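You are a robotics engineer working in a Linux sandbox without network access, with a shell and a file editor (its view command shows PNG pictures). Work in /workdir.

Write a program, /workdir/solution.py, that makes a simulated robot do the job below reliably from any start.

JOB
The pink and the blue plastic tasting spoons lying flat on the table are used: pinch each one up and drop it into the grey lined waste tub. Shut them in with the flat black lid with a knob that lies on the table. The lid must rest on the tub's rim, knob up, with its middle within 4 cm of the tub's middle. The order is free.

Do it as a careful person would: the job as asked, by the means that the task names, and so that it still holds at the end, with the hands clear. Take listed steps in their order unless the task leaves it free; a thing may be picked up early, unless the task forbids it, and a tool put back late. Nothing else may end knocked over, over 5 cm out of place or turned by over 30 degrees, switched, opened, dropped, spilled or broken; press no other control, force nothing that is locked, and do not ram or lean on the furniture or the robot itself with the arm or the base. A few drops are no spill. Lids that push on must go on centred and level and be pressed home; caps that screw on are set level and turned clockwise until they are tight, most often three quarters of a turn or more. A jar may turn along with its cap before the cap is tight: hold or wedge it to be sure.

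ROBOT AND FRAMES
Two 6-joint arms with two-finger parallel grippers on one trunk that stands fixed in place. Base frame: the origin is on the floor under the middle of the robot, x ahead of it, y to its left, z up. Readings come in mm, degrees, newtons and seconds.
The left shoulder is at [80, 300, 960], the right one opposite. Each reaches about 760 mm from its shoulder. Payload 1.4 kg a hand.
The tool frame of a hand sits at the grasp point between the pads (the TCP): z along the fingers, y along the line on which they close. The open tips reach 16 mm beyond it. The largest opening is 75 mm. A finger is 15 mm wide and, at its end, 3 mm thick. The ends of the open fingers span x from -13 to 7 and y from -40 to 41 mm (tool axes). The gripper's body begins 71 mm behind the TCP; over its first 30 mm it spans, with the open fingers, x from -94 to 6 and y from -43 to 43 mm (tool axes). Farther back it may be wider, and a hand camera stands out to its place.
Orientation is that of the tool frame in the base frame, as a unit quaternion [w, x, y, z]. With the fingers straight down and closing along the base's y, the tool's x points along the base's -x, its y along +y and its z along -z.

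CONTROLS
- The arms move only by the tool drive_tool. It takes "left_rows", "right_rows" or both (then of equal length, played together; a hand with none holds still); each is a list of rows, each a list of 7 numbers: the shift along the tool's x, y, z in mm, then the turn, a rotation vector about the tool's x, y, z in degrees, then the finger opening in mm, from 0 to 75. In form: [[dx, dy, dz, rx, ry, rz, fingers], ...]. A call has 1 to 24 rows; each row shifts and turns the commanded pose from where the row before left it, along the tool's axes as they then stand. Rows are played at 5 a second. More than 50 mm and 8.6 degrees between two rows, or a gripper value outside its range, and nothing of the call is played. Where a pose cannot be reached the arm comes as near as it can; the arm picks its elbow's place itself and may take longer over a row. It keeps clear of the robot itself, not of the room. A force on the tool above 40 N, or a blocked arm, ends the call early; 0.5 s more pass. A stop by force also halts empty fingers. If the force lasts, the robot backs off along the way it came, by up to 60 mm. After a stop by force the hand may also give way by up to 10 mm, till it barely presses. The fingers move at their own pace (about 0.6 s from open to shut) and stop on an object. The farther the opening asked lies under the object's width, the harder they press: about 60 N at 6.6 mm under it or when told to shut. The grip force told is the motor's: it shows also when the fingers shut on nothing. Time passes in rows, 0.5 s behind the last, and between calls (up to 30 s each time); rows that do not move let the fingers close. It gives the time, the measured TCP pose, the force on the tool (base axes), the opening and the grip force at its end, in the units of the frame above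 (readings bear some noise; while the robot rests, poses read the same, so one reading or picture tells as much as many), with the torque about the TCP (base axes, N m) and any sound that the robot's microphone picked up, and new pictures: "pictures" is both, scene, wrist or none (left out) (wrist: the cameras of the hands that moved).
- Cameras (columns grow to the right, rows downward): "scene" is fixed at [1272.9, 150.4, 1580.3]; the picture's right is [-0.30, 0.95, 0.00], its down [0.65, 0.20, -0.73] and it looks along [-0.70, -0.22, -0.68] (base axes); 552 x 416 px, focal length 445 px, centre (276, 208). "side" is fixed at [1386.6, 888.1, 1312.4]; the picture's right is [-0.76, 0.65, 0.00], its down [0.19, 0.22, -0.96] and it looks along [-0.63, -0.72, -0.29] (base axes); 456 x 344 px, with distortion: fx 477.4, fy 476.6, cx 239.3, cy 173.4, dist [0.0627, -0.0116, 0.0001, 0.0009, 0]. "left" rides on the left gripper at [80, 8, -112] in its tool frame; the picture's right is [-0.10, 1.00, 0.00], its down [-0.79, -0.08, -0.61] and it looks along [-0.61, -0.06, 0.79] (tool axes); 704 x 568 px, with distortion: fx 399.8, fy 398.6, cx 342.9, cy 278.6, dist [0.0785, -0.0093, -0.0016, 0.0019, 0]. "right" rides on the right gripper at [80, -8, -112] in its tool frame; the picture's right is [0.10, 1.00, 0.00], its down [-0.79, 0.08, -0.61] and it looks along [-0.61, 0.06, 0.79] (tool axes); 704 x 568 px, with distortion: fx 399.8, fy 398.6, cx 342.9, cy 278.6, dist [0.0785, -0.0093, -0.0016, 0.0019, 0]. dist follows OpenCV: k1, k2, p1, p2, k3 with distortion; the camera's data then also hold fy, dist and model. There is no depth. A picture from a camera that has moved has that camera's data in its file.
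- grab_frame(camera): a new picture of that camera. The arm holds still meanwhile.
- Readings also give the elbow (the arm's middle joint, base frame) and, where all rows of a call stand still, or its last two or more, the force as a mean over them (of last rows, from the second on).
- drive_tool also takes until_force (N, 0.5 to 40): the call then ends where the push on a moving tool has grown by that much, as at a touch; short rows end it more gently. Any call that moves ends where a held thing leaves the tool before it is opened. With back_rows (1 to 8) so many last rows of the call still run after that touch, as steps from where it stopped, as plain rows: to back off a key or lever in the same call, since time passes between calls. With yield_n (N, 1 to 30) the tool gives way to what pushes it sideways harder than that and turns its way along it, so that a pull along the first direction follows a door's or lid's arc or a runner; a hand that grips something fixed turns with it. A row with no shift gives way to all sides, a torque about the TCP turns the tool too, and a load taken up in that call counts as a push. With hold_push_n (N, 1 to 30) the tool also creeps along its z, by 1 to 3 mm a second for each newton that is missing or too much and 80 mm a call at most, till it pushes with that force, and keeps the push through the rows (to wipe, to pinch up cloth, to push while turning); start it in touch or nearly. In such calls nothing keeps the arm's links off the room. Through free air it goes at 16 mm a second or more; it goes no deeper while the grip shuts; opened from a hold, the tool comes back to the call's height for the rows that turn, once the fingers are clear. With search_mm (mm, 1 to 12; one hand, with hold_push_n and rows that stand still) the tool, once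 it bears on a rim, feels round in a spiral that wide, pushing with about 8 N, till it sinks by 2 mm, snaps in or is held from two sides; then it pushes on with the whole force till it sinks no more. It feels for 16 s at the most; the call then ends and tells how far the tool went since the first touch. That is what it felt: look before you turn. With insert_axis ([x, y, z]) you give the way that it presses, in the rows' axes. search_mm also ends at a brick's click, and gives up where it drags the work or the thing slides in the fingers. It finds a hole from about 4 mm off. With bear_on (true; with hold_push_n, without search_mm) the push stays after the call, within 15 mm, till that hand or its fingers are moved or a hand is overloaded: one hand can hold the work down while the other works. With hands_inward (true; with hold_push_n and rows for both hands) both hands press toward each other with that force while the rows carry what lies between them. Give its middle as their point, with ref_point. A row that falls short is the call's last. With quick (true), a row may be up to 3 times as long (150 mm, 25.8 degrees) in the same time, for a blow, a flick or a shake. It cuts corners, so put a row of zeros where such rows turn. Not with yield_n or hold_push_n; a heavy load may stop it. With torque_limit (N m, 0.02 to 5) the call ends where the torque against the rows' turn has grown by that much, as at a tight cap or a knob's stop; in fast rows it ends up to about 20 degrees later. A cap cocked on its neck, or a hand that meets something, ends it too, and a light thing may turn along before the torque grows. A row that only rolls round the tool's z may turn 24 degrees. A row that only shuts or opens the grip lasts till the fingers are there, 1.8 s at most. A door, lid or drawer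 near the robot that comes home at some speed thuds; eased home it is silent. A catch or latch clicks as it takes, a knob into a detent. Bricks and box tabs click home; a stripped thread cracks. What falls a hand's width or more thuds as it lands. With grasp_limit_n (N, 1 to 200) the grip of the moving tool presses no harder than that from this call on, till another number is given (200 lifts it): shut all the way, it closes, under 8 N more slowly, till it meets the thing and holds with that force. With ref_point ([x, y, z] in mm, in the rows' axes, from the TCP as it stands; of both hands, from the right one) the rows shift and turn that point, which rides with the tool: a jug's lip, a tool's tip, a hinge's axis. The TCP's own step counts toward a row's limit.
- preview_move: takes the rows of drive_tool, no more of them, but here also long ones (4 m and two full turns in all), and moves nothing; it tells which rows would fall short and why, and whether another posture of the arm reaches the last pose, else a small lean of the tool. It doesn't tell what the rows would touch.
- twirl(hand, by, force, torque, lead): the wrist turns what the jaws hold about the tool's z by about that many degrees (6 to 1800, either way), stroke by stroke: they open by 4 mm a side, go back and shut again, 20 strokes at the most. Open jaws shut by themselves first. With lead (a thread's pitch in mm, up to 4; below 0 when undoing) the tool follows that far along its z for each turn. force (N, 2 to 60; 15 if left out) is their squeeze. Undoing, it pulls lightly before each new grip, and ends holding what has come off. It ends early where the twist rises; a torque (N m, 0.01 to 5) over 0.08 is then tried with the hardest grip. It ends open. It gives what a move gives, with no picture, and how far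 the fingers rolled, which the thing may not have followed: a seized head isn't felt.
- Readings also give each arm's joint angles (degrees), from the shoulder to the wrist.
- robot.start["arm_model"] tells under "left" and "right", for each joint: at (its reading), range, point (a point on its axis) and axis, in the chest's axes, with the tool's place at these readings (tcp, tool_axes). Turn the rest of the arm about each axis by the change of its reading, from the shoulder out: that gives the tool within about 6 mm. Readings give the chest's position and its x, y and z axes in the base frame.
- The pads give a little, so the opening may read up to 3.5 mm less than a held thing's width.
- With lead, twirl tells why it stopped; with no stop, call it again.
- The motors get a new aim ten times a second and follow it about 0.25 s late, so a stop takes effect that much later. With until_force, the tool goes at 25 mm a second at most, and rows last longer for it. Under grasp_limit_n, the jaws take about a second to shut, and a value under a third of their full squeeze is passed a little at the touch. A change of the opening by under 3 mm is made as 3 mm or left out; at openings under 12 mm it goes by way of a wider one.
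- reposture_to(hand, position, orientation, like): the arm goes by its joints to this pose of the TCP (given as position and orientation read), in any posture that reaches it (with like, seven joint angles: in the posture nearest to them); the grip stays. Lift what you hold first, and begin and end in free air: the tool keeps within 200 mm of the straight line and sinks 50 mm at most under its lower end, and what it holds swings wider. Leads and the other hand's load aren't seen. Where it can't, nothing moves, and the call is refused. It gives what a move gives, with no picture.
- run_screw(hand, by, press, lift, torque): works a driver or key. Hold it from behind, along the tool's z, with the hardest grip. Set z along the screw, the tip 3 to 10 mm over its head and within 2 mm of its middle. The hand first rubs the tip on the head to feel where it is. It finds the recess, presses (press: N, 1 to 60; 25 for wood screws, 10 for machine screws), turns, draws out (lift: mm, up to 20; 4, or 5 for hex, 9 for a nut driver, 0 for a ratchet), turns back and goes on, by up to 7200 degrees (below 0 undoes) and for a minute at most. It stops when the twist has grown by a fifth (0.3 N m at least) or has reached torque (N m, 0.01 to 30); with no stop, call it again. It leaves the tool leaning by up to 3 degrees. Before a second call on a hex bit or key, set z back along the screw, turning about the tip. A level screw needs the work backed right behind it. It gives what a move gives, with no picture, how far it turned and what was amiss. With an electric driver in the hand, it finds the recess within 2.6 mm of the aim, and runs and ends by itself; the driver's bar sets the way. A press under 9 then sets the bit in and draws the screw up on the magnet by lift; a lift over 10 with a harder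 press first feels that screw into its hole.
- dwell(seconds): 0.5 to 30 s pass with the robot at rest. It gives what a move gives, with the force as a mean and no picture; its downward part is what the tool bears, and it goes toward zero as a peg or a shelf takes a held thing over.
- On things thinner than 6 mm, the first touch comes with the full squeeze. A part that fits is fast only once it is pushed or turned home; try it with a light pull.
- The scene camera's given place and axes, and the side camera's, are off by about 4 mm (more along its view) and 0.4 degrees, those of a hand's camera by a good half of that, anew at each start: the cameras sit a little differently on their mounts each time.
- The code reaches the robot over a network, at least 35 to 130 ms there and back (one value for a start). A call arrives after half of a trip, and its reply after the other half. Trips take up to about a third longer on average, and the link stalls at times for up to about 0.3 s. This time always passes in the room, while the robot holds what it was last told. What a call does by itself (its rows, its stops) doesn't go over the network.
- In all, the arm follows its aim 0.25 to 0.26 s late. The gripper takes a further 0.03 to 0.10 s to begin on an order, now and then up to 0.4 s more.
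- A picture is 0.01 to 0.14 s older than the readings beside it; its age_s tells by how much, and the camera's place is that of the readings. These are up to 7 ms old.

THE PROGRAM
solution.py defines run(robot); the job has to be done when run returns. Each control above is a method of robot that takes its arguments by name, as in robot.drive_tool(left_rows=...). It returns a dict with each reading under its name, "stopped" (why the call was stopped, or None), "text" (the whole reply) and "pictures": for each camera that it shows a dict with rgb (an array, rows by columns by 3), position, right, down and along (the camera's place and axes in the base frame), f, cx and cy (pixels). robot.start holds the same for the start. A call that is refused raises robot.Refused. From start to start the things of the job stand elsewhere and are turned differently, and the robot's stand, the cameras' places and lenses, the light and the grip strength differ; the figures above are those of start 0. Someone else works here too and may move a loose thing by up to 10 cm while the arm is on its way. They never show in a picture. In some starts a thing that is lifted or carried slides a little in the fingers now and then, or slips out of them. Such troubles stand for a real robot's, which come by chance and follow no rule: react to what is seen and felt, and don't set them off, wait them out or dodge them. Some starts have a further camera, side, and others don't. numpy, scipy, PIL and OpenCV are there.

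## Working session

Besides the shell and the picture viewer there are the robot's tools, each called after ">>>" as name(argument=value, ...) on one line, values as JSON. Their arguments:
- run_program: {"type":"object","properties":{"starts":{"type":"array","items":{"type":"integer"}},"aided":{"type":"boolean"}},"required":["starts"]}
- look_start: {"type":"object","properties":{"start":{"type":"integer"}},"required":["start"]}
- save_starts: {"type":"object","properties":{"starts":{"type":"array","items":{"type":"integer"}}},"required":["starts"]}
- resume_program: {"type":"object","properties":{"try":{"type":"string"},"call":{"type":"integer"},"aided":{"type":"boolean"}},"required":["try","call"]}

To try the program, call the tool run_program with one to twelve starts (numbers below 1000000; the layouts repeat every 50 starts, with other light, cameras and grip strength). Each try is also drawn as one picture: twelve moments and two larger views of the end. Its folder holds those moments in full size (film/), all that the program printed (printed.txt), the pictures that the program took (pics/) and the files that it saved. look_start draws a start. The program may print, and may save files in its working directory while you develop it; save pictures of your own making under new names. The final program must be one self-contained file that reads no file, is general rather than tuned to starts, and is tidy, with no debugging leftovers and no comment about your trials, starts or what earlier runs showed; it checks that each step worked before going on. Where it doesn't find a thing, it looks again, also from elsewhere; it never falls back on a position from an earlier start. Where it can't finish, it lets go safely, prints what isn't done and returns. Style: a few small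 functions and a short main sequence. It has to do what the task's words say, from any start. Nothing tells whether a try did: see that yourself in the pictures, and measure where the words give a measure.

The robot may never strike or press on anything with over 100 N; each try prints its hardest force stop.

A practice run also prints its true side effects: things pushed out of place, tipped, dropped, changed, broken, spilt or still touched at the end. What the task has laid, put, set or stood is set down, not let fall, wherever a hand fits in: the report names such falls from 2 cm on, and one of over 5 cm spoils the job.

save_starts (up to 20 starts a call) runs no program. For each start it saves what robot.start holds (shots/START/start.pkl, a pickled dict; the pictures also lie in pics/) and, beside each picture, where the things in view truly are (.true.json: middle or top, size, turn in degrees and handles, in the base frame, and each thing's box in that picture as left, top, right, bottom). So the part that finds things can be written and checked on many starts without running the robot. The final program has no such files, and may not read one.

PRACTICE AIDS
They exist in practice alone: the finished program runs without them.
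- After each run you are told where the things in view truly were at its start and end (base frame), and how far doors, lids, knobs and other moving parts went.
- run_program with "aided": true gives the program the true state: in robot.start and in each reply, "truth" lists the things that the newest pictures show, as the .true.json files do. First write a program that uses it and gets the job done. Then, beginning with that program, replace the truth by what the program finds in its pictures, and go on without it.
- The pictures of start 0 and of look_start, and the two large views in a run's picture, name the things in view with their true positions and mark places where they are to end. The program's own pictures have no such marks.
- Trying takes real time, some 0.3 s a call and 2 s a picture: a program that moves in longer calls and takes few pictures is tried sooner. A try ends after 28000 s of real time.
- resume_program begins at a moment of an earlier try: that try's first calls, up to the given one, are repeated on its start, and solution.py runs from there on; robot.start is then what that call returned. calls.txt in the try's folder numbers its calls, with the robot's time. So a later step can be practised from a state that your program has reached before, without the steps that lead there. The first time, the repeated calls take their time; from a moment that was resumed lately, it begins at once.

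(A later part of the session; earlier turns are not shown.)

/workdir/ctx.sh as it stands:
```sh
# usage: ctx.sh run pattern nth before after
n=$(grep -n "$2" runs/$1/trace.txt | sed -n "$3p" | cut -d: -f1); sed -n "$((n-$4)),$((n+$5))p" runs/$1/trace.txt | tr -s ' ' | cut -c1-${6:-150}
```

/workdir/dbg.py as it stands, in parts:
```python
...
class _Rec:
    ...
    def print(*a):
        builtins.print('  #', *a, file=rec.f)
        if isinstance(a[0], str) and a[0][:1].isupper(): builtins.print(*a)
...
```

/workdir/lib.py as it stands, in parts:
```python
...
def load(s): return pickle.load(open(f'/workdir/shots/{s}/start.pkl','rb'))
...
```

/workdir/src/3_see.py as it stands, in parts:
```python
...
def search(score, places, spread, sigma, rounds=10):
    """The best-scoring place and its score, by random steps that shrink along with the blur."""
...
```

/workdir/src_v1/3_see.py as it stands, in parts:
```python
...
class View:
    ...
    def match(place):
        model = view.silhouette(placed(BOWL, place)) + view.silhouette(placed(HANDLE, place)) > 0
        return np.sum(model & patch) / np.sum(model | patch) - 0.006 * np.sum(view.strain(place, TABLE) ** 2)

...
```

View /workdir/v/a.png

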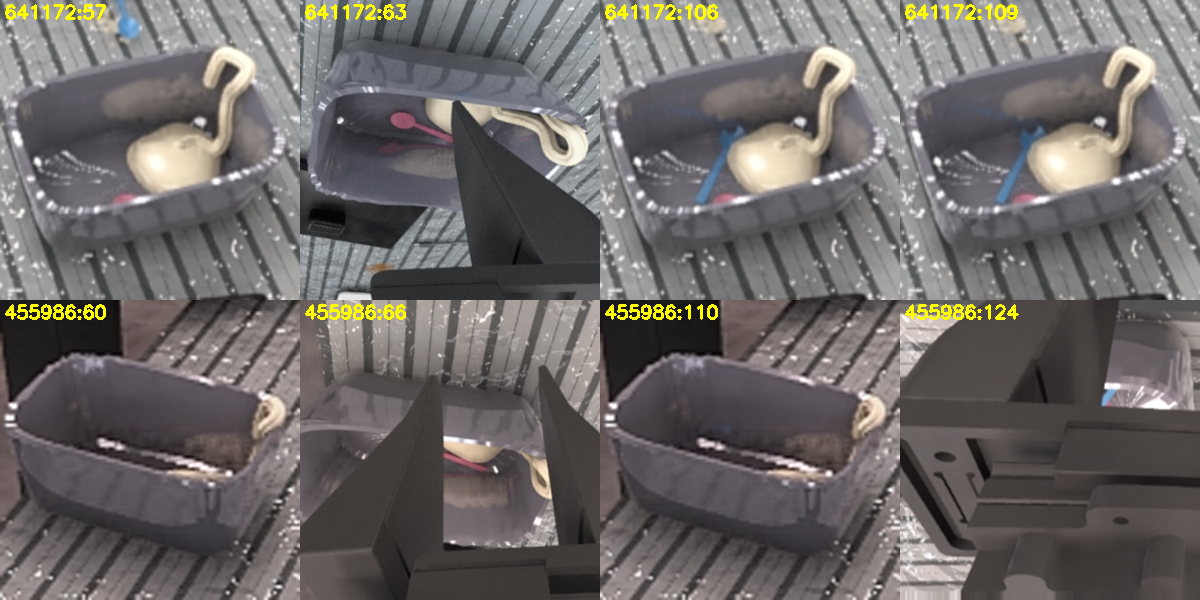

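>>> run_program(starts=[867664,292534], aided=true)

```text
start 867664: the program ran to its end; ended at 512 s after 338 calls; force stops 0; side effects: none; picture: runs/034_start867664/film.png
truly, at the start (base frame, mm): tasting spoon middle [413.0, 102.0, 752.0], turned 112.0 degrees; lined waste tub middle [530.0, -22.0, 810.0], turned 45.0 degrees; tasting spoon middle [357.0, 219.0, 752.0], turned 38.0 degrees; chocolate hopper lid middle [767.0, -235.0, 774.0], turned -100.0 degrees; blue striped paper cup middle [329.0, 385.0, 786.0], turned 105.0 degrees; pink striped paper cup middle [258.0, 456.0, 786.0], turned 55.0 degrees; tasting spoon middle [397.0, 532.0, 752.0], turned -40.0 degrees; paper cup middle [187.0, 527.0, 786.0], turned 5.0 degrees; green striped paper cup middle [265.0, 605.0, 786.0], turned -155.0 degrees; small white ice cream cup middle [753.0, 449.0, 804.0], turned -100.0 degrees; paper cup middle [120.0, 601.0, 786.0], turned -45.0 degrees; paper cup middle [198.0, 679.0, 786.0], turned 155.0 degrees
truly, at the end (base frame, mm): tasting spoon middle [527.0, -64.0, 756.0], turned 31.0 degrees; lined waste tub middle [530.0, -22.0, 810.0], turned 45.0 degrees; tasting spoon middle [529.0, -47.0, 760.0], turned 19.0 degrees; chocolate hopper lid middle [531.0, -31.0, 884.0], turned -46.0 degrees; green striped paper cup middle [265.0, 605.0, 786.0], turned -155.0 degrees; pink striped paper cup middle [258.0, 456.0, 786.0], turned 55.0 degrees; paper cup middle [187.0, 527.0, 786.0], turned 5.0 degrees; tasting spoon middle [397.0, 532.0, 752.0], turned -40.0 degrees; blue striped paper cup middle [329.0, 385.0, 786.0], turned 105.0 degrees; paper cup middle [198.0, 679.0, 786.0], turned 155.0 degrees; paper cup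 middle [120.0, 601.0, 786.0], turned -45.0 degrees; serving tray middle [357.0, 781.0, 758.0], turned -43.0 degrees
truly, parts that move: kitchen scale tare button slides from 0 (shut) to 2 (open) mm: -0 at the start, -0 to -0 on the way, -0 at the end
Elsewhere [-73.5 -12.7   0.2 -50.9]
Pinch pink right [-10.   0.   0.   4.] 6.2
Pinch blue left [-10.   0.   0.   4.] 6.5
Drag [inf  6.] [ -16.9  -64.4   30.9 -251.4   -0.    48. ] [-100.  -80.]
Drag [inf  6.] [ -16.8  -64.4   30.9 -251.3   -0.    48. ] [-100.  -80.]
Drag [inf  6.] [ -16.8  -64.4   30.9 -251.4   -0.    48. ] [-100.  -80.]
Drag [inf  5.] [  -7.5  -82.6   32.2 -251.8   -0.    40. ] [-100.  -60.]
Carry right 2 [90.  0. 44.] 0
Knob right 31.5 [3.6 0.5 3.7] 0.83
Done: both spoons are in the tub and the lid is on it.
calls 339

start 292534: the program ran to its end; ended at 489 s after 303 calls; force stops 0; side effects: none; picture: runs/034_start292534/film.png
truly, at the start (base frame, mm): tasting spoon middle [516.0, 229.0, 752.0], turned -14.0 degrees; lined waste tub middle [543.0, 41.0, 810.0], turned 0.0 degrees; tasting spoon middle [783.0, 312.0, 752.0], turned -131.0 degrees; chocolate hopper lid middle [597.0, -306.0, 774.0], turned -171.0 degrees; sundae bowl middle [540.0, -570.0, 773.0], turned -90.0 degrees; blue striped paper cup middle [755.0, 440.0, 786.0], turned 60.0 degrees; pink striped paper cup middle [755.0, 540.0, 786.0], turned 10.0 degrees; sundae bowl middle [540.0, -705.0, 773.0], turned -90.0 degrees
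truly, at the end (base frame, mm): tasting spoon middle [536.0, 64.0, 758.0], turned 49.0 degrees; lined waste tub middle [543.0, 41.0, 810.0], turned 0.0 degrees; tasting spoon middle [538.0, 27.0, 760.0], turned -49.0 degrees; chocolate hopper lid middle [543.0, 56.0, 884.0], turned -88.0 degrees; sundae bowl middle [540.0, -570.0, 773.0], turned -90.0 degrees; sundae bowl middle [540.0, -705.0, 773.0], turned -90.0 degrees; measuring jug middle [570.0, -910.0, 822.0], turned -70.0 degrees
truly, parts that move: kitchen scale tare button slides from 0 (shut) to 2 (open) mm: -0 at the start, -0 to -0 on the way, -0 at the end
Pinch pink left [-10.   0.   0.   4.] 6.3
Slide blue left [36. 60. 36. 30.] [-180.  -20.]
Slide blue left [36. 15. 42.  0.] [-180.  -20.]
Pinch blue left [-10. 180.   0.  16.] 6.7
Trouble: the blue spoon is not in the left hand
Pinch blue left [-10.  14.   0.  -4.] 6.3
Drag [8. 3.] [  39.3   -4.9   34.3 -191.     0.     8. ] [-40. -20.]
Carry right 2 [90.  0. 44.] 0
Knob right 31.8 [ 0.9  0.2 -0.6] 0.91
Done: both spoons are in the tub and the lid is on it.
calls 304
```

```bash
cd /workdir; cp final_v4.py solution.py; sh ctx.sh 034_start867664 Drag 1 2 58 130; echo ......; sh ctx.sh 034_start867664 Drag 4 0 50 130
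```

```text
98 grab_frame scene
99 grab_frame scene
 # Drag [inf 6.] [ -16.9 -64.4 30.9 -251.4 -0. 48. ] [-100. -80.]
100 t=177 r n=20 [ 689.6 -213.2 967.3 7.5 -0.1 48.7] w=75.0 g=0 F=[-14.9, -2.2, -3.2] 
101 t=178 r n=6 [ 689.8 -207.1 862. 8.2 0.1 48.3] w=75.0 g=0 F=[1.5, -0.3, 1.2] 
102 grab_frame scene
 # lid [ 770.5 -232. 750. 259.5 0. 0. ] 0.64 [14.6 5.4]
 # still [64.9]
103 grab_frame right
 # sight [ 779.4 -229.9 765.5 260.5 3.6 -0.4]
104 t=181 r n=3 [ 690.9 -206.2 831.2 8.9 -0.7 51.2] w=75.0 g=0 F=[-2.4, 0.0, 3.7] 
105 grab_frame scene
 # lid [ 770.9 -231.8 750. 259.6 0. 0. ] 0.64 [14. 5.1]
 # still [64.9]
106 grab_frame right
 # sight [ 777.6 -228.8 768.3 261.2 3.2 -0.8]
107 t=184 r n=6 [ 714. -201.3 809.9 10. -0.5 51.3] w=0.0 g=46 F=[-2.4, -0.9, 0.8] 
108 t=186 r n=5 [ 714.1 -201. 800.2 10. -0.5 51.3] w=0.0 g=46 F=[-7.3, -1.1, 4.2] 
109 t=187 r n=4 [ 716.4 -201.4 800.6 10. -0.4 51.9] w=0.0 g=46 F=[0.8, -0.2, 1.0] 
110 t=189 r n=4 [ 719.4 -200.6 800.1 9.9 -0.4 52.9] w=0.0 g=46 F=[-4.4, -1.2, 3.3] 
111 t=190 r n=4 [ 722.8 -200.9 800.2 9.9 -0.5 53.9] w=0.0 g=46 F=[5.4, 1.4, 1.2] 
112 t=191 r n=4 [ 724.1 -199.9 799.8 9.9 -0.5 54.4] w=0.0 g=47 F=[-1.2, -0.6, 4.0] 
113 grab_frame right
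114 t=193 r n=5 [ 722.8 -200.4 799.6 10. -0.4 53.8] w=0.0 g=46 F=[-0.4, 0.1, 2.4] 
115 t=194 r n=4 [ 716.9 -203.4 798.9 10. -0.3 52.9] w=0.0 g=46 F=[7.8, 1.7, 2.1] 
116 t=196 r n=5 [ 709.2 -210.3 798.5 9.9 -0.4 52.5] w=0.0 g=46 F=[2.0, 0.4, 3.4] 
117 t=197 r n=4 [ 701.7 -215.2 798.5 10.2 -0.4 52.3] w=0.0 g=46 F=[7.2, 1.8, 4.0] 
118 t=199 r n=4 [ 696.8 -219.7 797.8 9.8 -0.3 52. ] w=0.0 g=46 F=[5.9, 0.4, 4.9] 
119 t=200 r n=4 [ 689.5 -224.7 797.4 9.7 -0.3 51.6] w=0.0 g=46 F=[3.8, -0.1, 3.7] 
120 t=201 r n=4 [ 684.7 -228.7 797.3 9.6 -0.6 52. ] w=0.0 g=46 F=[5.3, 0.8, 5.6] 
121 t=203 r n=4 [ 678.1 -234.4 797.2 9.8 -0.3 51.5] w=0.0 g=46 F=[4.7, 1.9, 6.8] 
122 t=204 r n=3 [ 670. -237.9 797.3 9.8 -0.3 51.3] w=0.0 g=46 F=[5.3, 1.2, 5.0] 
123 t=205 r n=3 [ 666.7 -241.9 797.2 9.9 -0.3 51.4] w=0.0 g=46 F=[4.8, -0.3, 5.9] 
124 t=206 r n=3 [ 661.4 -245.9 796.8 9.9 -0.3 51.5] w=0.0 g=46 F=[3.8, 0.5, 6.1] 
125 t=208 r n=4 [ 654.1 -251.5 796.5 10.1 -0.4 51.2] w=0.0 g=46 F=[-3.1, 0.2, 7.4] 
126 t=209 r n=3 [ 648. -255. 797.3 9.9 -0.4 50.8] w=0.0 g=46 F=[4.3, 0.1, 5.0] 
127 t=210 r n=3 [ 645. -260. 797.2 9.7 -0.5 51.2] w=0.0 g=46 F=[5.9, 1.1, 4.3] 
128 t=211 r n=4 [ 641.6 -263.7 796.7 10. -0.3 52. ] w=0.0 g=46 F=[2.8, 0.3, 6.4] 
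129 t=213 r n=4 [ 632.9 -268.3 796.8 9.7 -0.4 51.7] w=0.0 g=46 F=[3.3, 0.6, 6.4] 
130 t=214 r n=3 [ 626.8 -272.6 796.6 10. -0.6 51.1] w=0.0 g=46 F=[2.9, 0.7, 5.4] 
131 t=215 r n=3 [ 623. -277.2 796.6 9.7 -0.5 51.3] w=0.0 g=46 F=[2.9, 0.5, 6.6] 
132 t=216 r n=3 [ 615.9 -281.9 796.7 9.7 -0.5 51.1] w=0.0 g=46 F=[2.7, 0.9, 5.8] 
133 t=217 r n=3 [ 610.9 -286.3 796.8 10.2 -0.3 51.5] w=0.0 g=46 F=[4.0, 0.8, 7.2] 
134 t=219 r n=3 [ 604.2 -291.6 796.9 10. -0. 50.8] w=0.0 g=46 F=[6.1, 1.0, 5.8] 
135 t=220 r n=3 [ 603.9 -291.2 796.6 9.8 -0.1 51. ] w=0.0 g=46 F=[2.7, 0.0, 7.1] 
136 t=221 r n=3 [ 603.6 -290.5 796.8 9.8 -0.3 51.4] w=0.0 g=46 F=[1.7, -0.5, 5.9] 
137 grab_frame right
138 t=223 r n=8 [ 603. -291. 799.3 10.2 -0.5 50.4] w=0.0 g=46 F=[1.0, 0.5, 1.2] 
139 t=224 r n=3 [ 596.1 -291.2 796.3 10.2 -0.1 48.5] w=0.0 g=46 F=[1.6, 0.1, -0.3] 
140 t=225 r n=3 [ 591.1 -290.6 794.4 10.2 0.1 47. ] w=0.0 g=46 F=[2.4, 0.5, -3.1] 
141 t=227 r n=3 [ 590.1 -291.1 800.7 10.1 0.2 46.9] w=0.0 g=46 F=[0.9, 0.0, -2.6] 
142 t=228 r n=3 [ 589.1 -290.3 807.5 10.2 0.2 46.8] w=0.0 g=46 F=[-2.2, -0.3, -1.8] 
143 t=230 r n=7 [ 571.2 -294. 854.3 10.1 -0.2 47.5] w=0.0 g=46 F=[2.9, -0.1, -1.7] 
144 t=231 r n=6 [ 568.1 -294. 953.6 10. 0.1 46.6] w=0.0 g=46 F=[0.2, 0.2, -2.7] 
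145 t=235 r n=16 [ 312.1 -560.4 967.3 -45.2 0.7 11.2] w=0.0 g=46 F=[-3.6, 4.4, -2.4] 
146 grab_frame scene TRUE r lid [766.0, -235.0, 774.0] -100.0 0;
 # lid [ 771.9 -232.3 750. 259.7 0. 0. ] 0.7 [ 4.4 13.3]
 # lid [590.8 89.6 859. 257.2 0. 0. ] 0.22 [ 9.9 11.1]
147 grab_frame scene
 # tub [534.5 -23.5 750. 43.1 0. 0. ] 0.65 [0.64]
148 grab_frame scene
......
 # Drag [inf 5.] [ -7.5 -82.6 32.2 -251.8 -0. 40. ] [-100. -60.]
248 t=385 r n=19 [ 661.5 -221.9 966.2 7.1 0.4 40.7] w=75.0 g=0 F=[-11.1, -3.1, -2.4] 
249 t=386 r n=6 [ 669.5 -212.8 861.8 7.9 0.2 39.8] w=75.0 g=0 F=[10.5, 0.3, 1.5] 
250 grab_frame scene
 # lid [ 769.8 -232.7 750. 259.7 0. 0. ] 0.66 [13.7 5.3]
 # still [68.1]
251 grab_frame right
 # sight [ 781.5 -230.6 764.6 260.2 3.5 -0.3]
252 t=390 r n=3 [ 675.2 -212.3 827.5 8.4 -0.5 42.7] w=75.0 g=0 F=[-4.6, -0.5, -0.2] 
253 t=391 r n=3 [ 676.8 -212.6 832.9 8.7 -0.8 42.9] w=75.0 g=0 F=[-5.1, -1.4, -1.2] 
254 grab_frame scene
 # lid [ 769.7 -232.5 750. 259.5 0. 0. ] 0.65 [13.7 5.8]
 # still [66.3]
255 grab_frame right
 # sight [ 777.7 -230.7 766.8 260.4 3.1 -0.9]
256 t=394 r n=5 [ 699. -208.2 819.7 8.6 -0.7 44.5] w=0.0 g=44 F=[-14.3, -2.0, -0.2] 
257 t=395 r n=3 [ 696.3 -208.9 811.1 8.7 -0.4 43.2] w=0.0 g=44 F=[-7.2, -0.6, 0.5] 
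258 t=397 r n=5 [ 696. -208.7 802.6 8.9 -0.3 43.2] w=0.0 g=44 F=[1.5, 1.2, 1.2] 
259 t=398 r n=4 [ 695.9 -209.4 798.9 8.7 -0.4 43.2] w=0.0 g=43 F=[-6.9, -1.8, 2.3] 
260 t=400 r n=4 [ 698. -208.8 799.1 8.8 -0.3 43.7] w=0.0 g=44 F=[0.2, 1.1, 1.9] 
261 t=401 r n=4 [ 699.7 -208.7 798.7 8.8 -0.3 44.2] w=0.0 g=44 F=[0.2, 0.1, 3.5] 
262 t=402 r n=4 [ 701.8 -209. 798.6 8.8 -0.3 44.8] w=0.0 g=44 F=[-2.0, 0.3, 4.4] 
263 grab_frame right
264 t=404 r n=4 [ 702.9 -208.1 799. 8.5 -0.2 45.1] w=0.0 g=44 F=[1.8, -0.6, 3.5] 
265 t=405 r n=4 [ 702.1 -209.5 798.9 8.8 0.1 46.3] w=0.0 g=44 F=[7.4, 1.1, 3.3] 
266 t=407 r n=5 [ 696.8 -211.8 798.8 8.7 0.3 45.1] w=0.0 g=44 F=[12.4, 2.5, 2.5] 
267 t=408 r n=5 [ 689.1 -215.9 797.8 9.1 0.4 44.4] w=0.0 g=44 F=[7.6, 1.9, 3.4] 
268 t=410 r n=4 [ 680.8 -221.7 797.2 8.9 0.2 44. ] w=0.0 g=44 F=[7.3, 2.0, 4.4] 
269 t=411 r n=4 [ 672.8 -226.8 797.2 8.5 -0. 44.3] w=0.0 g=44 F=[8.1, 3.8, 5.4] 
270 t=412 r n=4 [ 663. -233. 796.4 8.4 -0.4 43.3] w=0.0 g=44 F=[5.9, 3.4, 5.5] 
271 t=414 r n=4 [ 655.9 -235.5 796.3 8.2 -0.5 43.6] w=0.0 g=44 F=[7.7, 2.2, 5.3] 
272 t=415 r n=4 [ 648.7 -239.4 796.1 8.5 -0. 43.4] w=0.0 g=44 F=[6.5, 2.4, 4.4] 
273 t=416 r n=4 [ 644.7 -241. 795.7 8.7 0.1 44.2] w=0.0 g=44 F=[8.9, 3.2, 5.1] 
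274 t=418 r n=4 [ 638.5 -244.4 795.3 8.9 -0.2 43.7] w=0.0 g=44 F=[6.6, 2.9, 6.3] 
275 t=419 r n=4 [ 629.8 -250.7 795.4 8.6 -0. 42.8] w=0.0 g=44 F=[6.6, 1.9, 5.5] 
276 t=420 r n=3 [ 625.2 -253. 795.5 8.6 -0.1 43.6] w=0.0 g=44 F=[7.7, 1.7, 5.6] 
277 t=422 r n=4 [ 618.4 -256.4 794.7 8.4 -0.3 43.5] w=0.0 g=43 F=[-0.7, 1.4, 6.6] 
278 t=423 r n=3 [ 611.5 -261.7 795.2 8.5 -0.4 42.9] w=0.0 g=44 F=[4.9, 3.5, 6.8] 
279 t=424 r n=3 [ 605.2 -265. 795. 8.4 -0.3 42.7] w=0.0 g=44 F=[6.6, 2.5, 5.7] 
280 t=425 r n=3 [ 599.5 -267.9 795.1 8.4 -0.2 43. ] w=0.0 g=44 F=[5.5, 1.7, 6.3] 
281 t=426 r n=3 [ 593.9 -271.7 795.3 9. -0. 43.6] w=0.0 g=44 F=[6.2, 1.2, 5.7] 
282 t=427 r n=3 [ 589.8 -274. 795.2 8.9 -0.1 43.4] w=0.0 g=44 F=[5.5, 2.1, 6.1] 
283 t=429 r n=3 [ 586.5 -275.4 795. 8.7 -0.1 43.3] w=0.0 g=44 F=[5.3, 2.7, 6.6] 
284 t=430 r n=3 [ 585.4 -276.1 795. 8.6 -0.1 43.1] w=0.0 g=44 F=[5.6, 2.2, 5.0] 
285 grab_frame right
286 t=432 r n=10 [ 586.7 -274. 798.3 8.8 0.1 43.6] w=0.0 g=43 F=[-0.7, 0.7, 0.2] 
287 t=434 r n=3 [ 586.1 -274.6 798.8 8.8 -0. 43.2] w=0.0 g=44 F=[-0.4, -0.1, 0.6] 
288 t=435 r n=3 [ 581.5 -274.4 799.1 8.8 0.2 41.8] w=0.0 g=44 F=[3.7, 0.5, -3.1] 
289 t=436 r n=3 [ 575.3 -274.9 799.1 8.6 0.3 40.3] w=0.0 g=44 F=[2.0, 0.3, -1.2] 
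290 t=437 r n=3 [ 573.6 -275.3 805.6 8.6 0.3 39.9] w=0.0 g=44 F=[0.5, -0.3, -2.6] 
291 t=439 r n=7 [ 558.2 -276.7 855.2 8.6 0.2 40.7] w=0.0 g=44 F=[4.0, 1.5, -2.2] 
```

```bash
cd /workdir; sh ctx.sh 034_start292534 Slide 1 6 50 130; cat pics.py
```

```text
51 t=88 l n=3 [706.1 296.1 805.9 -71. 42.1 24.2] w=45.1 g=0 F=[-5.6, 0.2, 2.6] 
52 grab_frame left
 # spoon blue 0.93 [783.1 309.8 761.1 232.5 3.7 -1.5]
53 t=90 l n=5 [725.7 288.7 791.2 -66.8 39.2 32.1] w=45.1 g=0 F=[-7.5, -0.5, 1.6] 
54 grab_frame left
 # spoon blue 0.89 [781.8 311.5 761.3 233.9 4.1 -2. ]
 # Slide blue left [36. 60. 36. 30.] [-180. -20.]
55 t=93 l n=5 [749.3 286.2 789.7 -63.9 39.7 34. ] w=0.0 g=45 F=[-10.7, 1.0, 0.8] 
56 t=94 l n=5 [748.7 286. 779.5 -63.4 39.1 34.1] w=0.0 g=45 F=[-4.0, -0.4, 1.2] 
57 t=96 l n=4 [750.6 286. 778.9 -63.3 39.7 34.2] w=0.0 g=45 F=[-1.3, 0.6, 2.4] 
58 t=97 l n=4 [753.8 285.9 778. -63. 40.4 34.9] w=0.0 g=45 F=[-6.8, 0.3, 3.4] 
59 t=99 l n=4 [755.6 285.6 777.8 -62.7 41.1 35.2] w=0.0 g=46 F=[-8.2, -0.6, 3.4] 
60 t=100 l n=4 [758.9 285.5 777.5 -62.3 41.9 36. ] w=0.0 g=46 F=[-4.2, -0.5, 4.5] 
61 grab_frame left
62 t=102 l n=5 [758.1 284.8 778.1 -63.2 41.9 34.7] w=0.0 g=46 F=[14.6, -0.2, 0.0] 
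63 t=104 l n=5 [749.2 284.3 776.5 -63.9 40.8 33.6] w=0.0 g=46 F=[-10.0, 0.1, 5.4] 
64 t=105 l n=4 [738.7 281. 777.2 -64.6 40. 32.9] w=0.0 g=45 F=[12.1, 0.5, 1.0] 
65 t=107 l n=4 [731.5 282.4 772.2 -63.9 40.3 33.2] w=0.0 g=45 F=[6.8, 0.4, 2.7] 
66 t=108 l n=4 [726.3 281.5 771.9 -63.1 41.7 34.5] w=0.0 g=45 F=[7.1, -0.3, 1.6] 
67 t=110 l n=4 [722. 280.9 771.5 -63.3 41.3 34.5] w=0.0 g=46 F=[8.5, 0.2, 2.6] 
68 t=111 l n=4 [714.6 280. 771.2 -63.7 41.1 33.9] w=0.0 g=45 F=[12.2, 0.8, 0.0] 
69 t=113 l n=4 [704.7 278.9 770.9 -64.1 39.9 33.3] w=0.0 g=45 F=[8.0, 1.7, 2.1] 
70 t=114 l n=4 [694.5 278. 770.4 -63.9 39.5 33.3] w=0.0 g=45 F=[7.4, 1.3, 3.1] 
71 t=116 l n=4 [686.6 277.1 770.8 -64. 39.7 33.3] w=0.0 g=45 F=[10.7, 0.6, 2.3] 
72 t=117 l n=3 [679.9 276.5 770.4 -64. 39.5 33.2] w=0.0 g=45 F=[7.6, 1.6, 1.9] 
73 t=118 l n=3 [673.2 275.7 770.4 -63.8 39.8 33.3] w=0.0 g=45 F=[7.6, 1.5, 2.0] 
74 t=119 l n=3 [665.7 274.1 770.6 -63.7 39.6 33.4] w=0.0 g=45 F=[9.3, 2.4, 2.1] 
75 t=121 l n=3 [658.3 273.3 770.4 -64.4 40.1 33. ] w=0.0 g=45 F=[6.8, 0.8, 3.4] 
76 t=122 l n=3 [652.3 272.9 770.7 -64.1 39.8 33.4] w=0.0 g=45 F=[7.0, 0.3, 2.2] 
77 t=123 l n=3 [643.5 271.5 770.4 -64. 39.7 33.3] w=0.0 g=45 F=[7.0, 1.2, 2.0] 
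78 t=124 l n=3 [638.8 271.5 770.4 -63.6 39.6 33.6] w=0.0 g=46 F=[6.2, 0.2, 2.2] 
79 t=126 l n=3 [631.9 270.9 770.1 -63.9 39.8 33.6] w=0.0 g=45 F=[7.4, -0.1, 2.6] 
80 t=127 l n=4 [623.4 269.7 770. -63.9 39.4 33.2] w=0.0 g=45 F=[5.4, 1.5, 1.9] 
81 t=128 l n=3 [616.8 268.9 770.1 -64.1 39.8 33.2] w=0.0 g=45 F=[4.2, 0.2, 3.2] 
82 t=130 l n=3 [610.3 268.4 770.2 -64. 39.9 33.4] w=0.0 g=45 F=[7.0, -0.1, 2.4] 
83 t=131 l n=3 [603.6 268. 770.2 -63.9 39.6 33.5] w=0.0 g=45 F=[6.9, 0.7, 2.9] 
84 t=132 l n=3 [596.8 266.8 770.1 -63.8 39.7 33.5] w=0.0 g=45 F=[6.1, 2.0, 2.6] 
85 t=134 l n=3 [588.2 266.1 770.3 -63.9 39.6 33.5] w=0.0 g=46 F=[6.5, 1.4, 1.8] 
86 t=135 l n=3 [583.2 264.8 770.3 -64. 39.5 33.1] w=0.0 g=46 F=[7.9, 2.7, 0.7] 
87 t=136 l n=3 [574.6 264.1 770.3 -64.5 39.7 33. ] w=0.0 g=45 F=[5.5, 0.4, 2.1] 
88 t=137 l n=3 [568.8 263.3 770.1 -64. 39.7 33.3] w=0.0 g=45 F=[6.0, 1.7, 2.5] 
89 t=139 l n=3 [560.8 262.8 770.3 -64.1 39.8 33.4] w=0.0 g=45 F=[6.2, 1.0, 2.1] 
90 t=140 l n=3 [554.9 261.7 770.2 -63.8 39.8 33.6] w=0.0 g=45 F=[7.4, 1.3, 0.8] 
91 t=141 l n=3 [550.6 261.7 770.2 -63.8 39.6 33.6] w=0.0 g=45 F=[6.6, 1.7, 1.3] 
92 grab_frame left
93 t=144 l n=9 [545.6 262.5 772.9 -64.5 37.8 32. ] w=0.0 g=45 F=[-1.2, 1.6, -0.6] 
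94 t=145 l n=3 [541.7 262.5 773.4 -65. 36.7 31.3] w=0.0 g=45 F=[3.2, 1.2, -2.8] 
95 t=146 l n=3 [540.9 262.2 780.1 -65.1 36.5 31.1] w=0.0 g=46 F=[4.2, 0.1, -4.1] 
96 t=149 l n=7 [520.4 268.1 823.5 -64.7 36.5 31.4] w=0.0 g=45 F=[3.4, -2.4, -4.2] 
97 t=151 l n=7 [516.4 269.7 952.5 -65. 35.5 30.8] w=0.0 g=46 F=[0.0, -0.9, -3.0] 
98 t=156 l n=24 [317.7 555.4 966.3 43.5 0.1 11. ] w=0.0 g=45 F=[2.1, 0.7, 0.7] 
99 grab_frame scene TRUE spoon [773.0, 319.0, 752.0] -117.0 0;
 # tub [544.8 38.4 750. 0. 0. 0. ] 0.65 [0.65]
100 grab_frame scene
 # spoon blue 0.88 [ 777. 317.4 749.9 -117.1 0. -0. ]
101 grab_frame scene
 # choice [inf 7.2 3.4] [-180. -20.]
import pickle,sys,cv2,numpy as np,glob
run=sorted(glob.glob(f'/workdir/runs/*{sys.argv[1]}'))[-1];L=pickle.load(open(run+'/log.pkl','rb'))
if len(sys.argv)==2: print(run,[(i,*r['pictures']) for i,(n,k,r) in enumerate(L) if r.get('pictures')]);sys.exit()
ims=[]
for a in sys.argv[2:]:
    p=list(L[int(a)][2]['pictures'].values())[0];im=cv2.resize(p['rgb'][...,::-1],(480,380),interpolation=cv2.INTER_AREA);cv2.putText(im,a,(5,20),0,.6,(0,255,255),2);ims.append(im)
n=min(3,len(ims)) if len(ims)!=4 else 2
while len(ims)%n: ims.append(ims[0]*0)
cv2.imwrite('/workdir/v/a.png',np.vstack([np.hstack(ims[i:i+n]) for i in range(0,len(ims),n)]))
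```

```bash
cd /workdir; grep -n "grab_frame right" runs/034_start867664/trace.txt | cut -d: -f2 | cut -d' ' -f1 | tr '\n' ' '; python3 pics.py 034_start867664 106 113 137 255 263 285; grep -h "# Drag" runs/0[23]*/trace.txt | wc -l
```

```text
34 36 43 103 106 113 137 152 155 162 186 201 204 212 236 251 255 263 285 299 303 304 312 30
```

View /workdir/v/a.png

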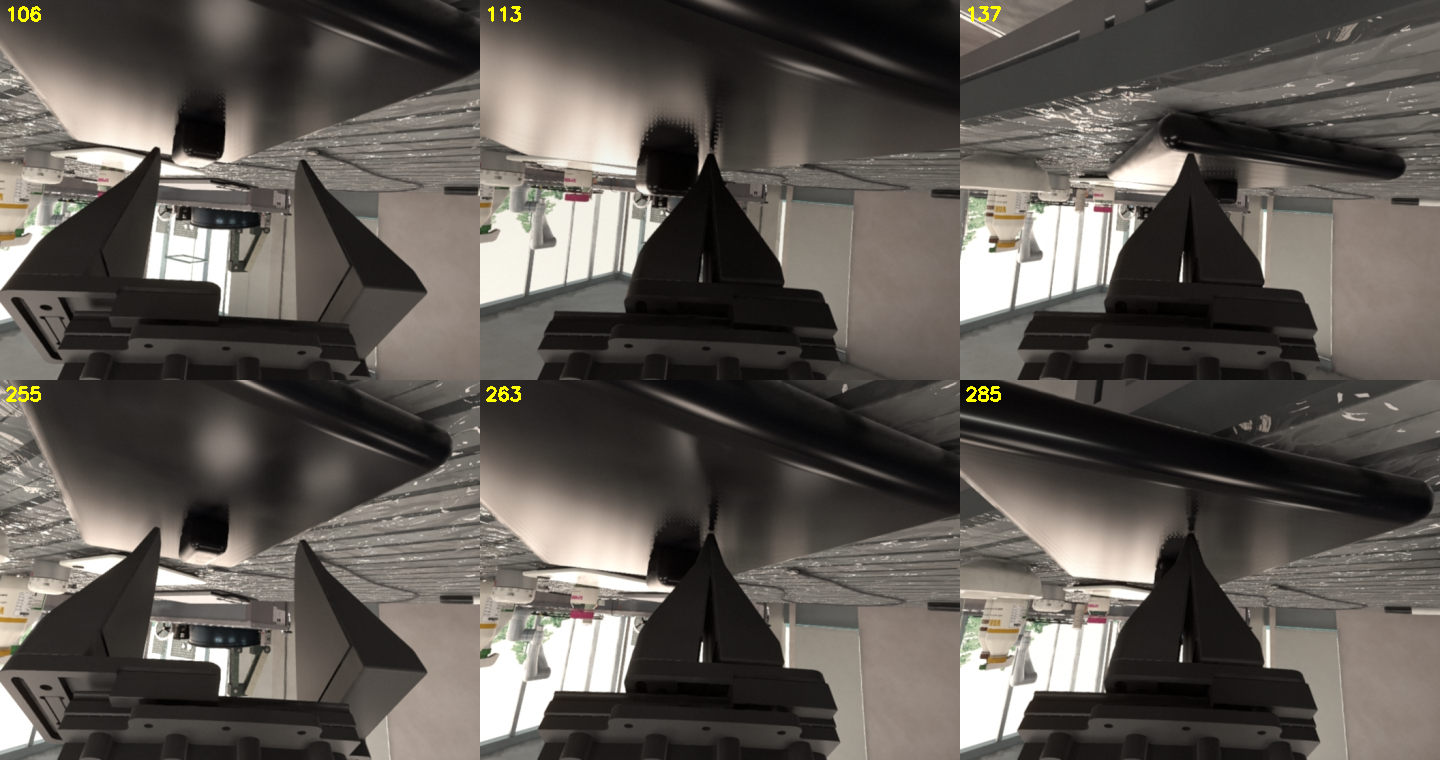

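```bash
cd /workdir; cat > t72.py <<'E'
import glob,re,numpy as np
num=lambda s:[float(x) for x in re.findall(r'-?\d+\.?\d*|inf',s)]
for f in sorted(glob.glob('runs/0[23]*/trace.txt')):
    L=open(f).read().split('\n')
    for i,l in enumerate(L):
        if '# Drag' in l or '# Slide' in l:
            key='r lid' if 'Drag' in l else 'spoon'
            nxt=[j for j in range(i,len(L)) if re.match(r'\d+ t=.* w=[01]\.\d ',L[j])]
            if not nxt: continue
            j=nxt[0];k=next(k for k in range(j,len(L)) if 'grab_frame scene' in L[k] or k==len(L)-1)
            P=np.array([num(re.search(r'\[.*?\]',x).group()) for x in L[j:k] if re.match(r'\d+ t=',x)])
            mid=P[len(P)//2-2]
            after=re.findall(r'TRUE '+key+r' (\[.*?\])',L[k]);before=re.findall(r'TRUE '+key+r' (\[.*?\])','\n'.join(L[:j]))
            moved=0 if not after else (np.linalg.norm(np.subtract(num(after[0]),num(before[-1]))) if key!='spoon' else min(np.linalg.norm(np.subtract(num(after[0]),num(b))) for b in before if np.linalg.norm(np.subtract(num(b)[:2],P[0,:2]))<90))
            print(f[5:-10],re.sub(' +',' ',l)[2:70],'| bank,lean',mid[4:],'want',round(np.hypot(*num(l)[-2:])),'moved',round(moved))
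E
python3 t72.py | grep Drag | sort -t'|' -k2 | cut -c1-150; python3 t72.py | grep Slide | cut -c1-150; python3 pics.py 034_start292534 54 61 92
```

```text
022_start162  Drag [inf 13.] [ 65.6 -60.7 32.2 -225.7 0. 40. ] [-100. -40.] | bank,lean [ 0.1 39.6] want 108 moved 101
034_start867664  Drag [inf 5.] [ -7.5 -82.6 32.2 -251.8 -0. 40. ] [-100. -60.] | bank,lean [ 0.1 44.2] want 117 moved 96
028_start62  Drag [inf 13.] [ 55.8 -60.5 32.2 -223.9 0. 40. ] [-120. -40.] | bank,lean [ 0.2 39.8] want 126 moved 108
021_start112  Drag [inf 12.] [ 55.6 -60.7 32.2 -225.3 0. 40. ] [-100. -20.] | bank,lean [ 0.3 40.3] want 102 moved 76
022_start150  Drag [inf 8.] [ -77.3 -8.3 32.2 -335.5 -0. 40. ] [-60. -20.] | bank,lean [ 0.5 41.2] want 63 moved 58
021_start112  Drag [inf 10.] [ 52.6 -47.7 33.8 -226.6 0. 24. ] [-20. -20.] | bank,lean [ 0.7 24.6] want 28 moved 23
028_start75  Drag [9. 4.] [-63.1 50.1 33.2 -58.5 -0. 32. ] [-60. 0.] | bank,lean [ 0.8 32.4] want 60 moved 60
034_start867664  Drag [inf 6.] [ -16.8 -64.4 30.9 -251.4 -0. 48. ] [-100. -80.] | bank,lean [ 0.9 52.5] want 128 moved 0
021_start109  Drag [inf 5.] [-64.6 58.7 33.2 -39.2 -0. 32. ] [-80. -80.] | bank,lean [ 1.4 29.3] want 113 moved 82
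028_start59  Drag [inf 5.] [-26.6 79.5 32.2 -34.6 -0. 40. ] [-120. -80.] | bank,lean [ 1.6 36.9] want 144 moved 100
028_start63  Drag [19. 14.] [ -67.6 -7.4 32.2 -342.4 -0. 40. ] [-40. 0.] | bank,lean [ 2.7 38.9] want 40 moved 37
034_start867664  Drag [inf 6.] [ -16.8 -64.4 30.9 -251.3 -0. 48. ] [-100. -80.] | bank,lean [-0.1 51.5] want 128 moved 0
034_start867664  Drag [inf 6.] [ -16.9 -64.4 30.9 -251.4 -0. 48. ] [-100. -80.] | bank,lean [-0.3 51.5] want 128 moved 1
028_start30  Drag [11. 10.] [ 55.9 -5.1 33.2 -180.5 0. 32. ] [-20. -20.] | bank,lean [-0.6 39.7] want 28 moved 22
024_start30  Drag [inf 11.] [ 68. 5. 32.2 -179.9 0. 40. ] [-40. 0.] | bank,lean [-0.6 45.7] want 40 moved 29
028_start30  Drag [inf 11.] [ 68. 5. 32.2 -179.8 0. 40. ] [-60. -20.] | bank,lean [-0.8 45.5] want 63 moved 46
028_start57  Drag [7. 3.] [-61.6 18.4 33.8 -64.5 -0. 24. ] [-20. -40.] | bank,lean [-1.3 26.2] want 45 moved 38
028_start64  Drag [inf 6.] [ 12.3 -72.7 32.2 -253.5 0. 40. ] [-80. -60.] | bank,lean [-1.3 42.7] want 100 moved 82
022_start157  Drag [11. 4.] [-63.2 30. 33.2 -57.4 -0. 32. ] [-60. -60.] | bank,lean [-1.6 33.5] want 85 moved 88
028_start39  Drag [8. 3.] [ -63. -20.1 33.2 -300.6 -0. 32. ] [-80. 0.] | bank,lean [-1.6 36.7] want 80 moved 71
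024_start33  Drag [inf 5.] [ 54.2 -59.2 33.2 -225.1 0. 32. ] [-80. -80.] | bank,lean [-1.9 31.4] want 113 moved 98
028_start33  Drag [inf 8.] [ 54.2 -59.2 33.2 -225. 0. 32. ] [-60. -80.] | bank,lean [-2.1 31.5] want 100 moved 91
031_start134  Drag [7. 4.] [ 39.3 -4.9 34.3 -189.4 0. 8. ] [-40. -20.] | bank,lean [-2.4  5.5] want 45 moved 51
028_start57  Drag [inf 15.] [-64.3 59. 33.2 -42.9 -0. 32. ] [-60. -80.] | bank,lean [-2.4 31.3] want 100 moved 91
022_start157  Drag [inf 13.] [-64.4 59. 33.2 -41.8 -0. 32. ] [-20. -80.] | bank,lean [-2.4 31.9] want 82 moved 71
021_start129  Drag [11. 3.] [-13.2 76.9 33.8 -30.8 -0. 24. ] [-40. -60.] | bank,lean [-2.6 23.2] want 72 moved 63
028_start34  Drag [7. 3.] [ 39.3 -4.9 34.3 -190.5 0. 8. ] [-40. -20.] | bank,lean [0.7 7.4] want 45 moved 49
034_start292534  Drag [8. 3.] [ 39.3 -4.9 34.3 -191. 0. 8. ] [-40. -20.] | bank,lean [1.2 5.7] want 45 moved 42
025_start34  Slide blue left [36. 30. 36. 0.] [-140. 40.] | bank,lean [38.4  1.5] want 146 moved 103
025_start84  Slide blue left [ 36. -135. -42. 6.] [-140. 0.] | bank,lean [-45.3   2.9] want 140 moved 92
026_start81  Slide pink left [ 36. -135. -12. -18.] [ 0. 60.] | bank,lean [-12.7 -18.2] want 60 moved 3
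026_start81  Slide pink left [ 36. -150. -24. 0.] [ 0. 60.] | bank,lean [-26.    3.2] want 60 moved 63
026_start81  Slide blue left [36. 30. 36. 6.] [-140. 40.] | bank,lean [40.8  7.3] want 146 moved 126
026_start85  Slide pink right [ 36. -75. 0. -24.] [-20. 140.] | bank,lean [  0.  -24.3] want 141 moved 4
026_start85  Slide pink right [ -10. -105. -6. -24.] [-80. 60.] | bank,lean [ -4.7 -25.1] want 100 moved 3
026_start85  Slide pink right [-42. -90. 0. -24.] [-80. 60.] | bank,lean [  1.2 -22.8] want 100 moved 3
026_start85  Slide pink right [ 36. -90. 6. -18.] [-60. 80.] | bank,lean [  8.6 -18. ] want 100 moved 3
026_start85  Slide pink right [ 36. -75. -12. -18.] [-40. 140.] | bank,lean [-11.8 -17.2] want 146 moved 3
026_start85  Slide blue left [ -42. -135. 30. 36.] [-140. 100.] | bank,lean [35.1 36.7] want 172 moved 191
026_start86  Slide blue left [ -42. -120. 30. 24.] [-140. 20.] | bank,lean [34.8 27.4] want 141 moved 165
027_start81  Slide pink left [ 36. -120. -18. 0.] [ 0. 100.] | bank,lean [-18.9   0.9] want 100 moved 101
027_start85  Slide pink right [ 36. -120. -42. 0.] [ 20. 140.] | bank,lean [-40.8   2.2] want 141 moved 145
027_start85  Slide blue left [ 36. 0. -18. 0.] [-60. 100.] | bank,lean [-19.1   1.5] want 117 moved 88
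028_start34  Slide blue left [36. 30. 42. 0.] [-140. -20.] | bank,lean [46.4 -1.2] want 141 moved 157
028_start39  Slide blue left [-10. 120. 0. 24.] [-20. 60.] | bank,lean [-2.4 25.5] want 63 moved 51
030_start45  Slide blue left [ -36. -150. -18. 36.] [0. 0.] | bank,lean [-18.5  37.3] want 0 moved 13
030_start45  Slide blue left [ -10. -150. -12. 30.] [ 0. -20.] | bank,lean [-11.6  29.5] want 20 moved 21
030_start45  Slide blue left [ -36. -150. -30. 30.] [-20. 0.] | bank,lean [-30.4  32.5] want 20 moved 27
031_start102  Slide blue left [ 36. -180. -36. 18.] [-60. 100.] | bank,lean [-37.1  20.3] want 117 moved 127
031_start104  Slide pink left [ 36. -105. -30. 0.] [140. 0.] | bank,lean [-32.6   2.4] want 140 moved 107
031_start104  Slide blue left [-36. 30. -12. 0.] [-40. 40.] | bank,lean [-12.9  -0.5] want 57 moved 73
031_start134  Slide blue left [36. 60. 36. 24.] [-180. -20.] | bank,lean [39.5 27.9] want 181 moved 1
031_start134  Slide blue left [ 36. -165. -42. 18.] [-180. -20.] | bank,lean [-44.8  19.2] want 181 moved 213
031_start89  Slide blue left [ -36. -150. -18. 0.] [-40. 80.] | bank,lean [-18.2  -1.2] want 89 moved 97
034_start292534  Slide blue left [36. 60. 36. 30.] [-180. -20.] | bank,lean [40.1 33. ] want 181 moved 12
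034_start292534  Slide blue left [36. 15. 42. 0.] [-180. -20.] | bank,lean [45.8  0.2] want 181 moved 202
```

View /workdir/v/a.png

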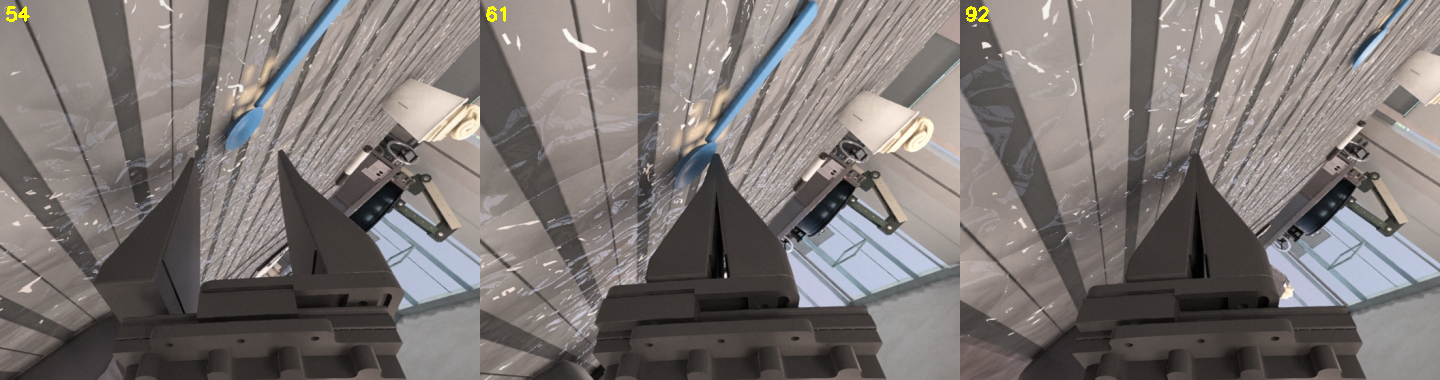

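```bash
cd /workdir; python3 - <<'E'
import pickle,cv2,numpy as np
L=pickle.load(open('runs/034_start867664/log.pkl','rb'));ims=[]
for a in (113,137,263):
    im=list(L[a][2]['pictures'].values())[0]['rgb'][...,::-1][160:290,275:405]
    im=(255*(im/255.)**0.55).astype(np.uint8)
    im=cv2.resize(im,(450,450),interpolation=cv2.INTER_CUBIC);cv2.putText(im,str(a),(5,20),0,.6,(0,255,255),2);ims.append(im)
cv2.imwrite('v/a.png',np.hstack(ims))
E
```

```text
(no output)
```

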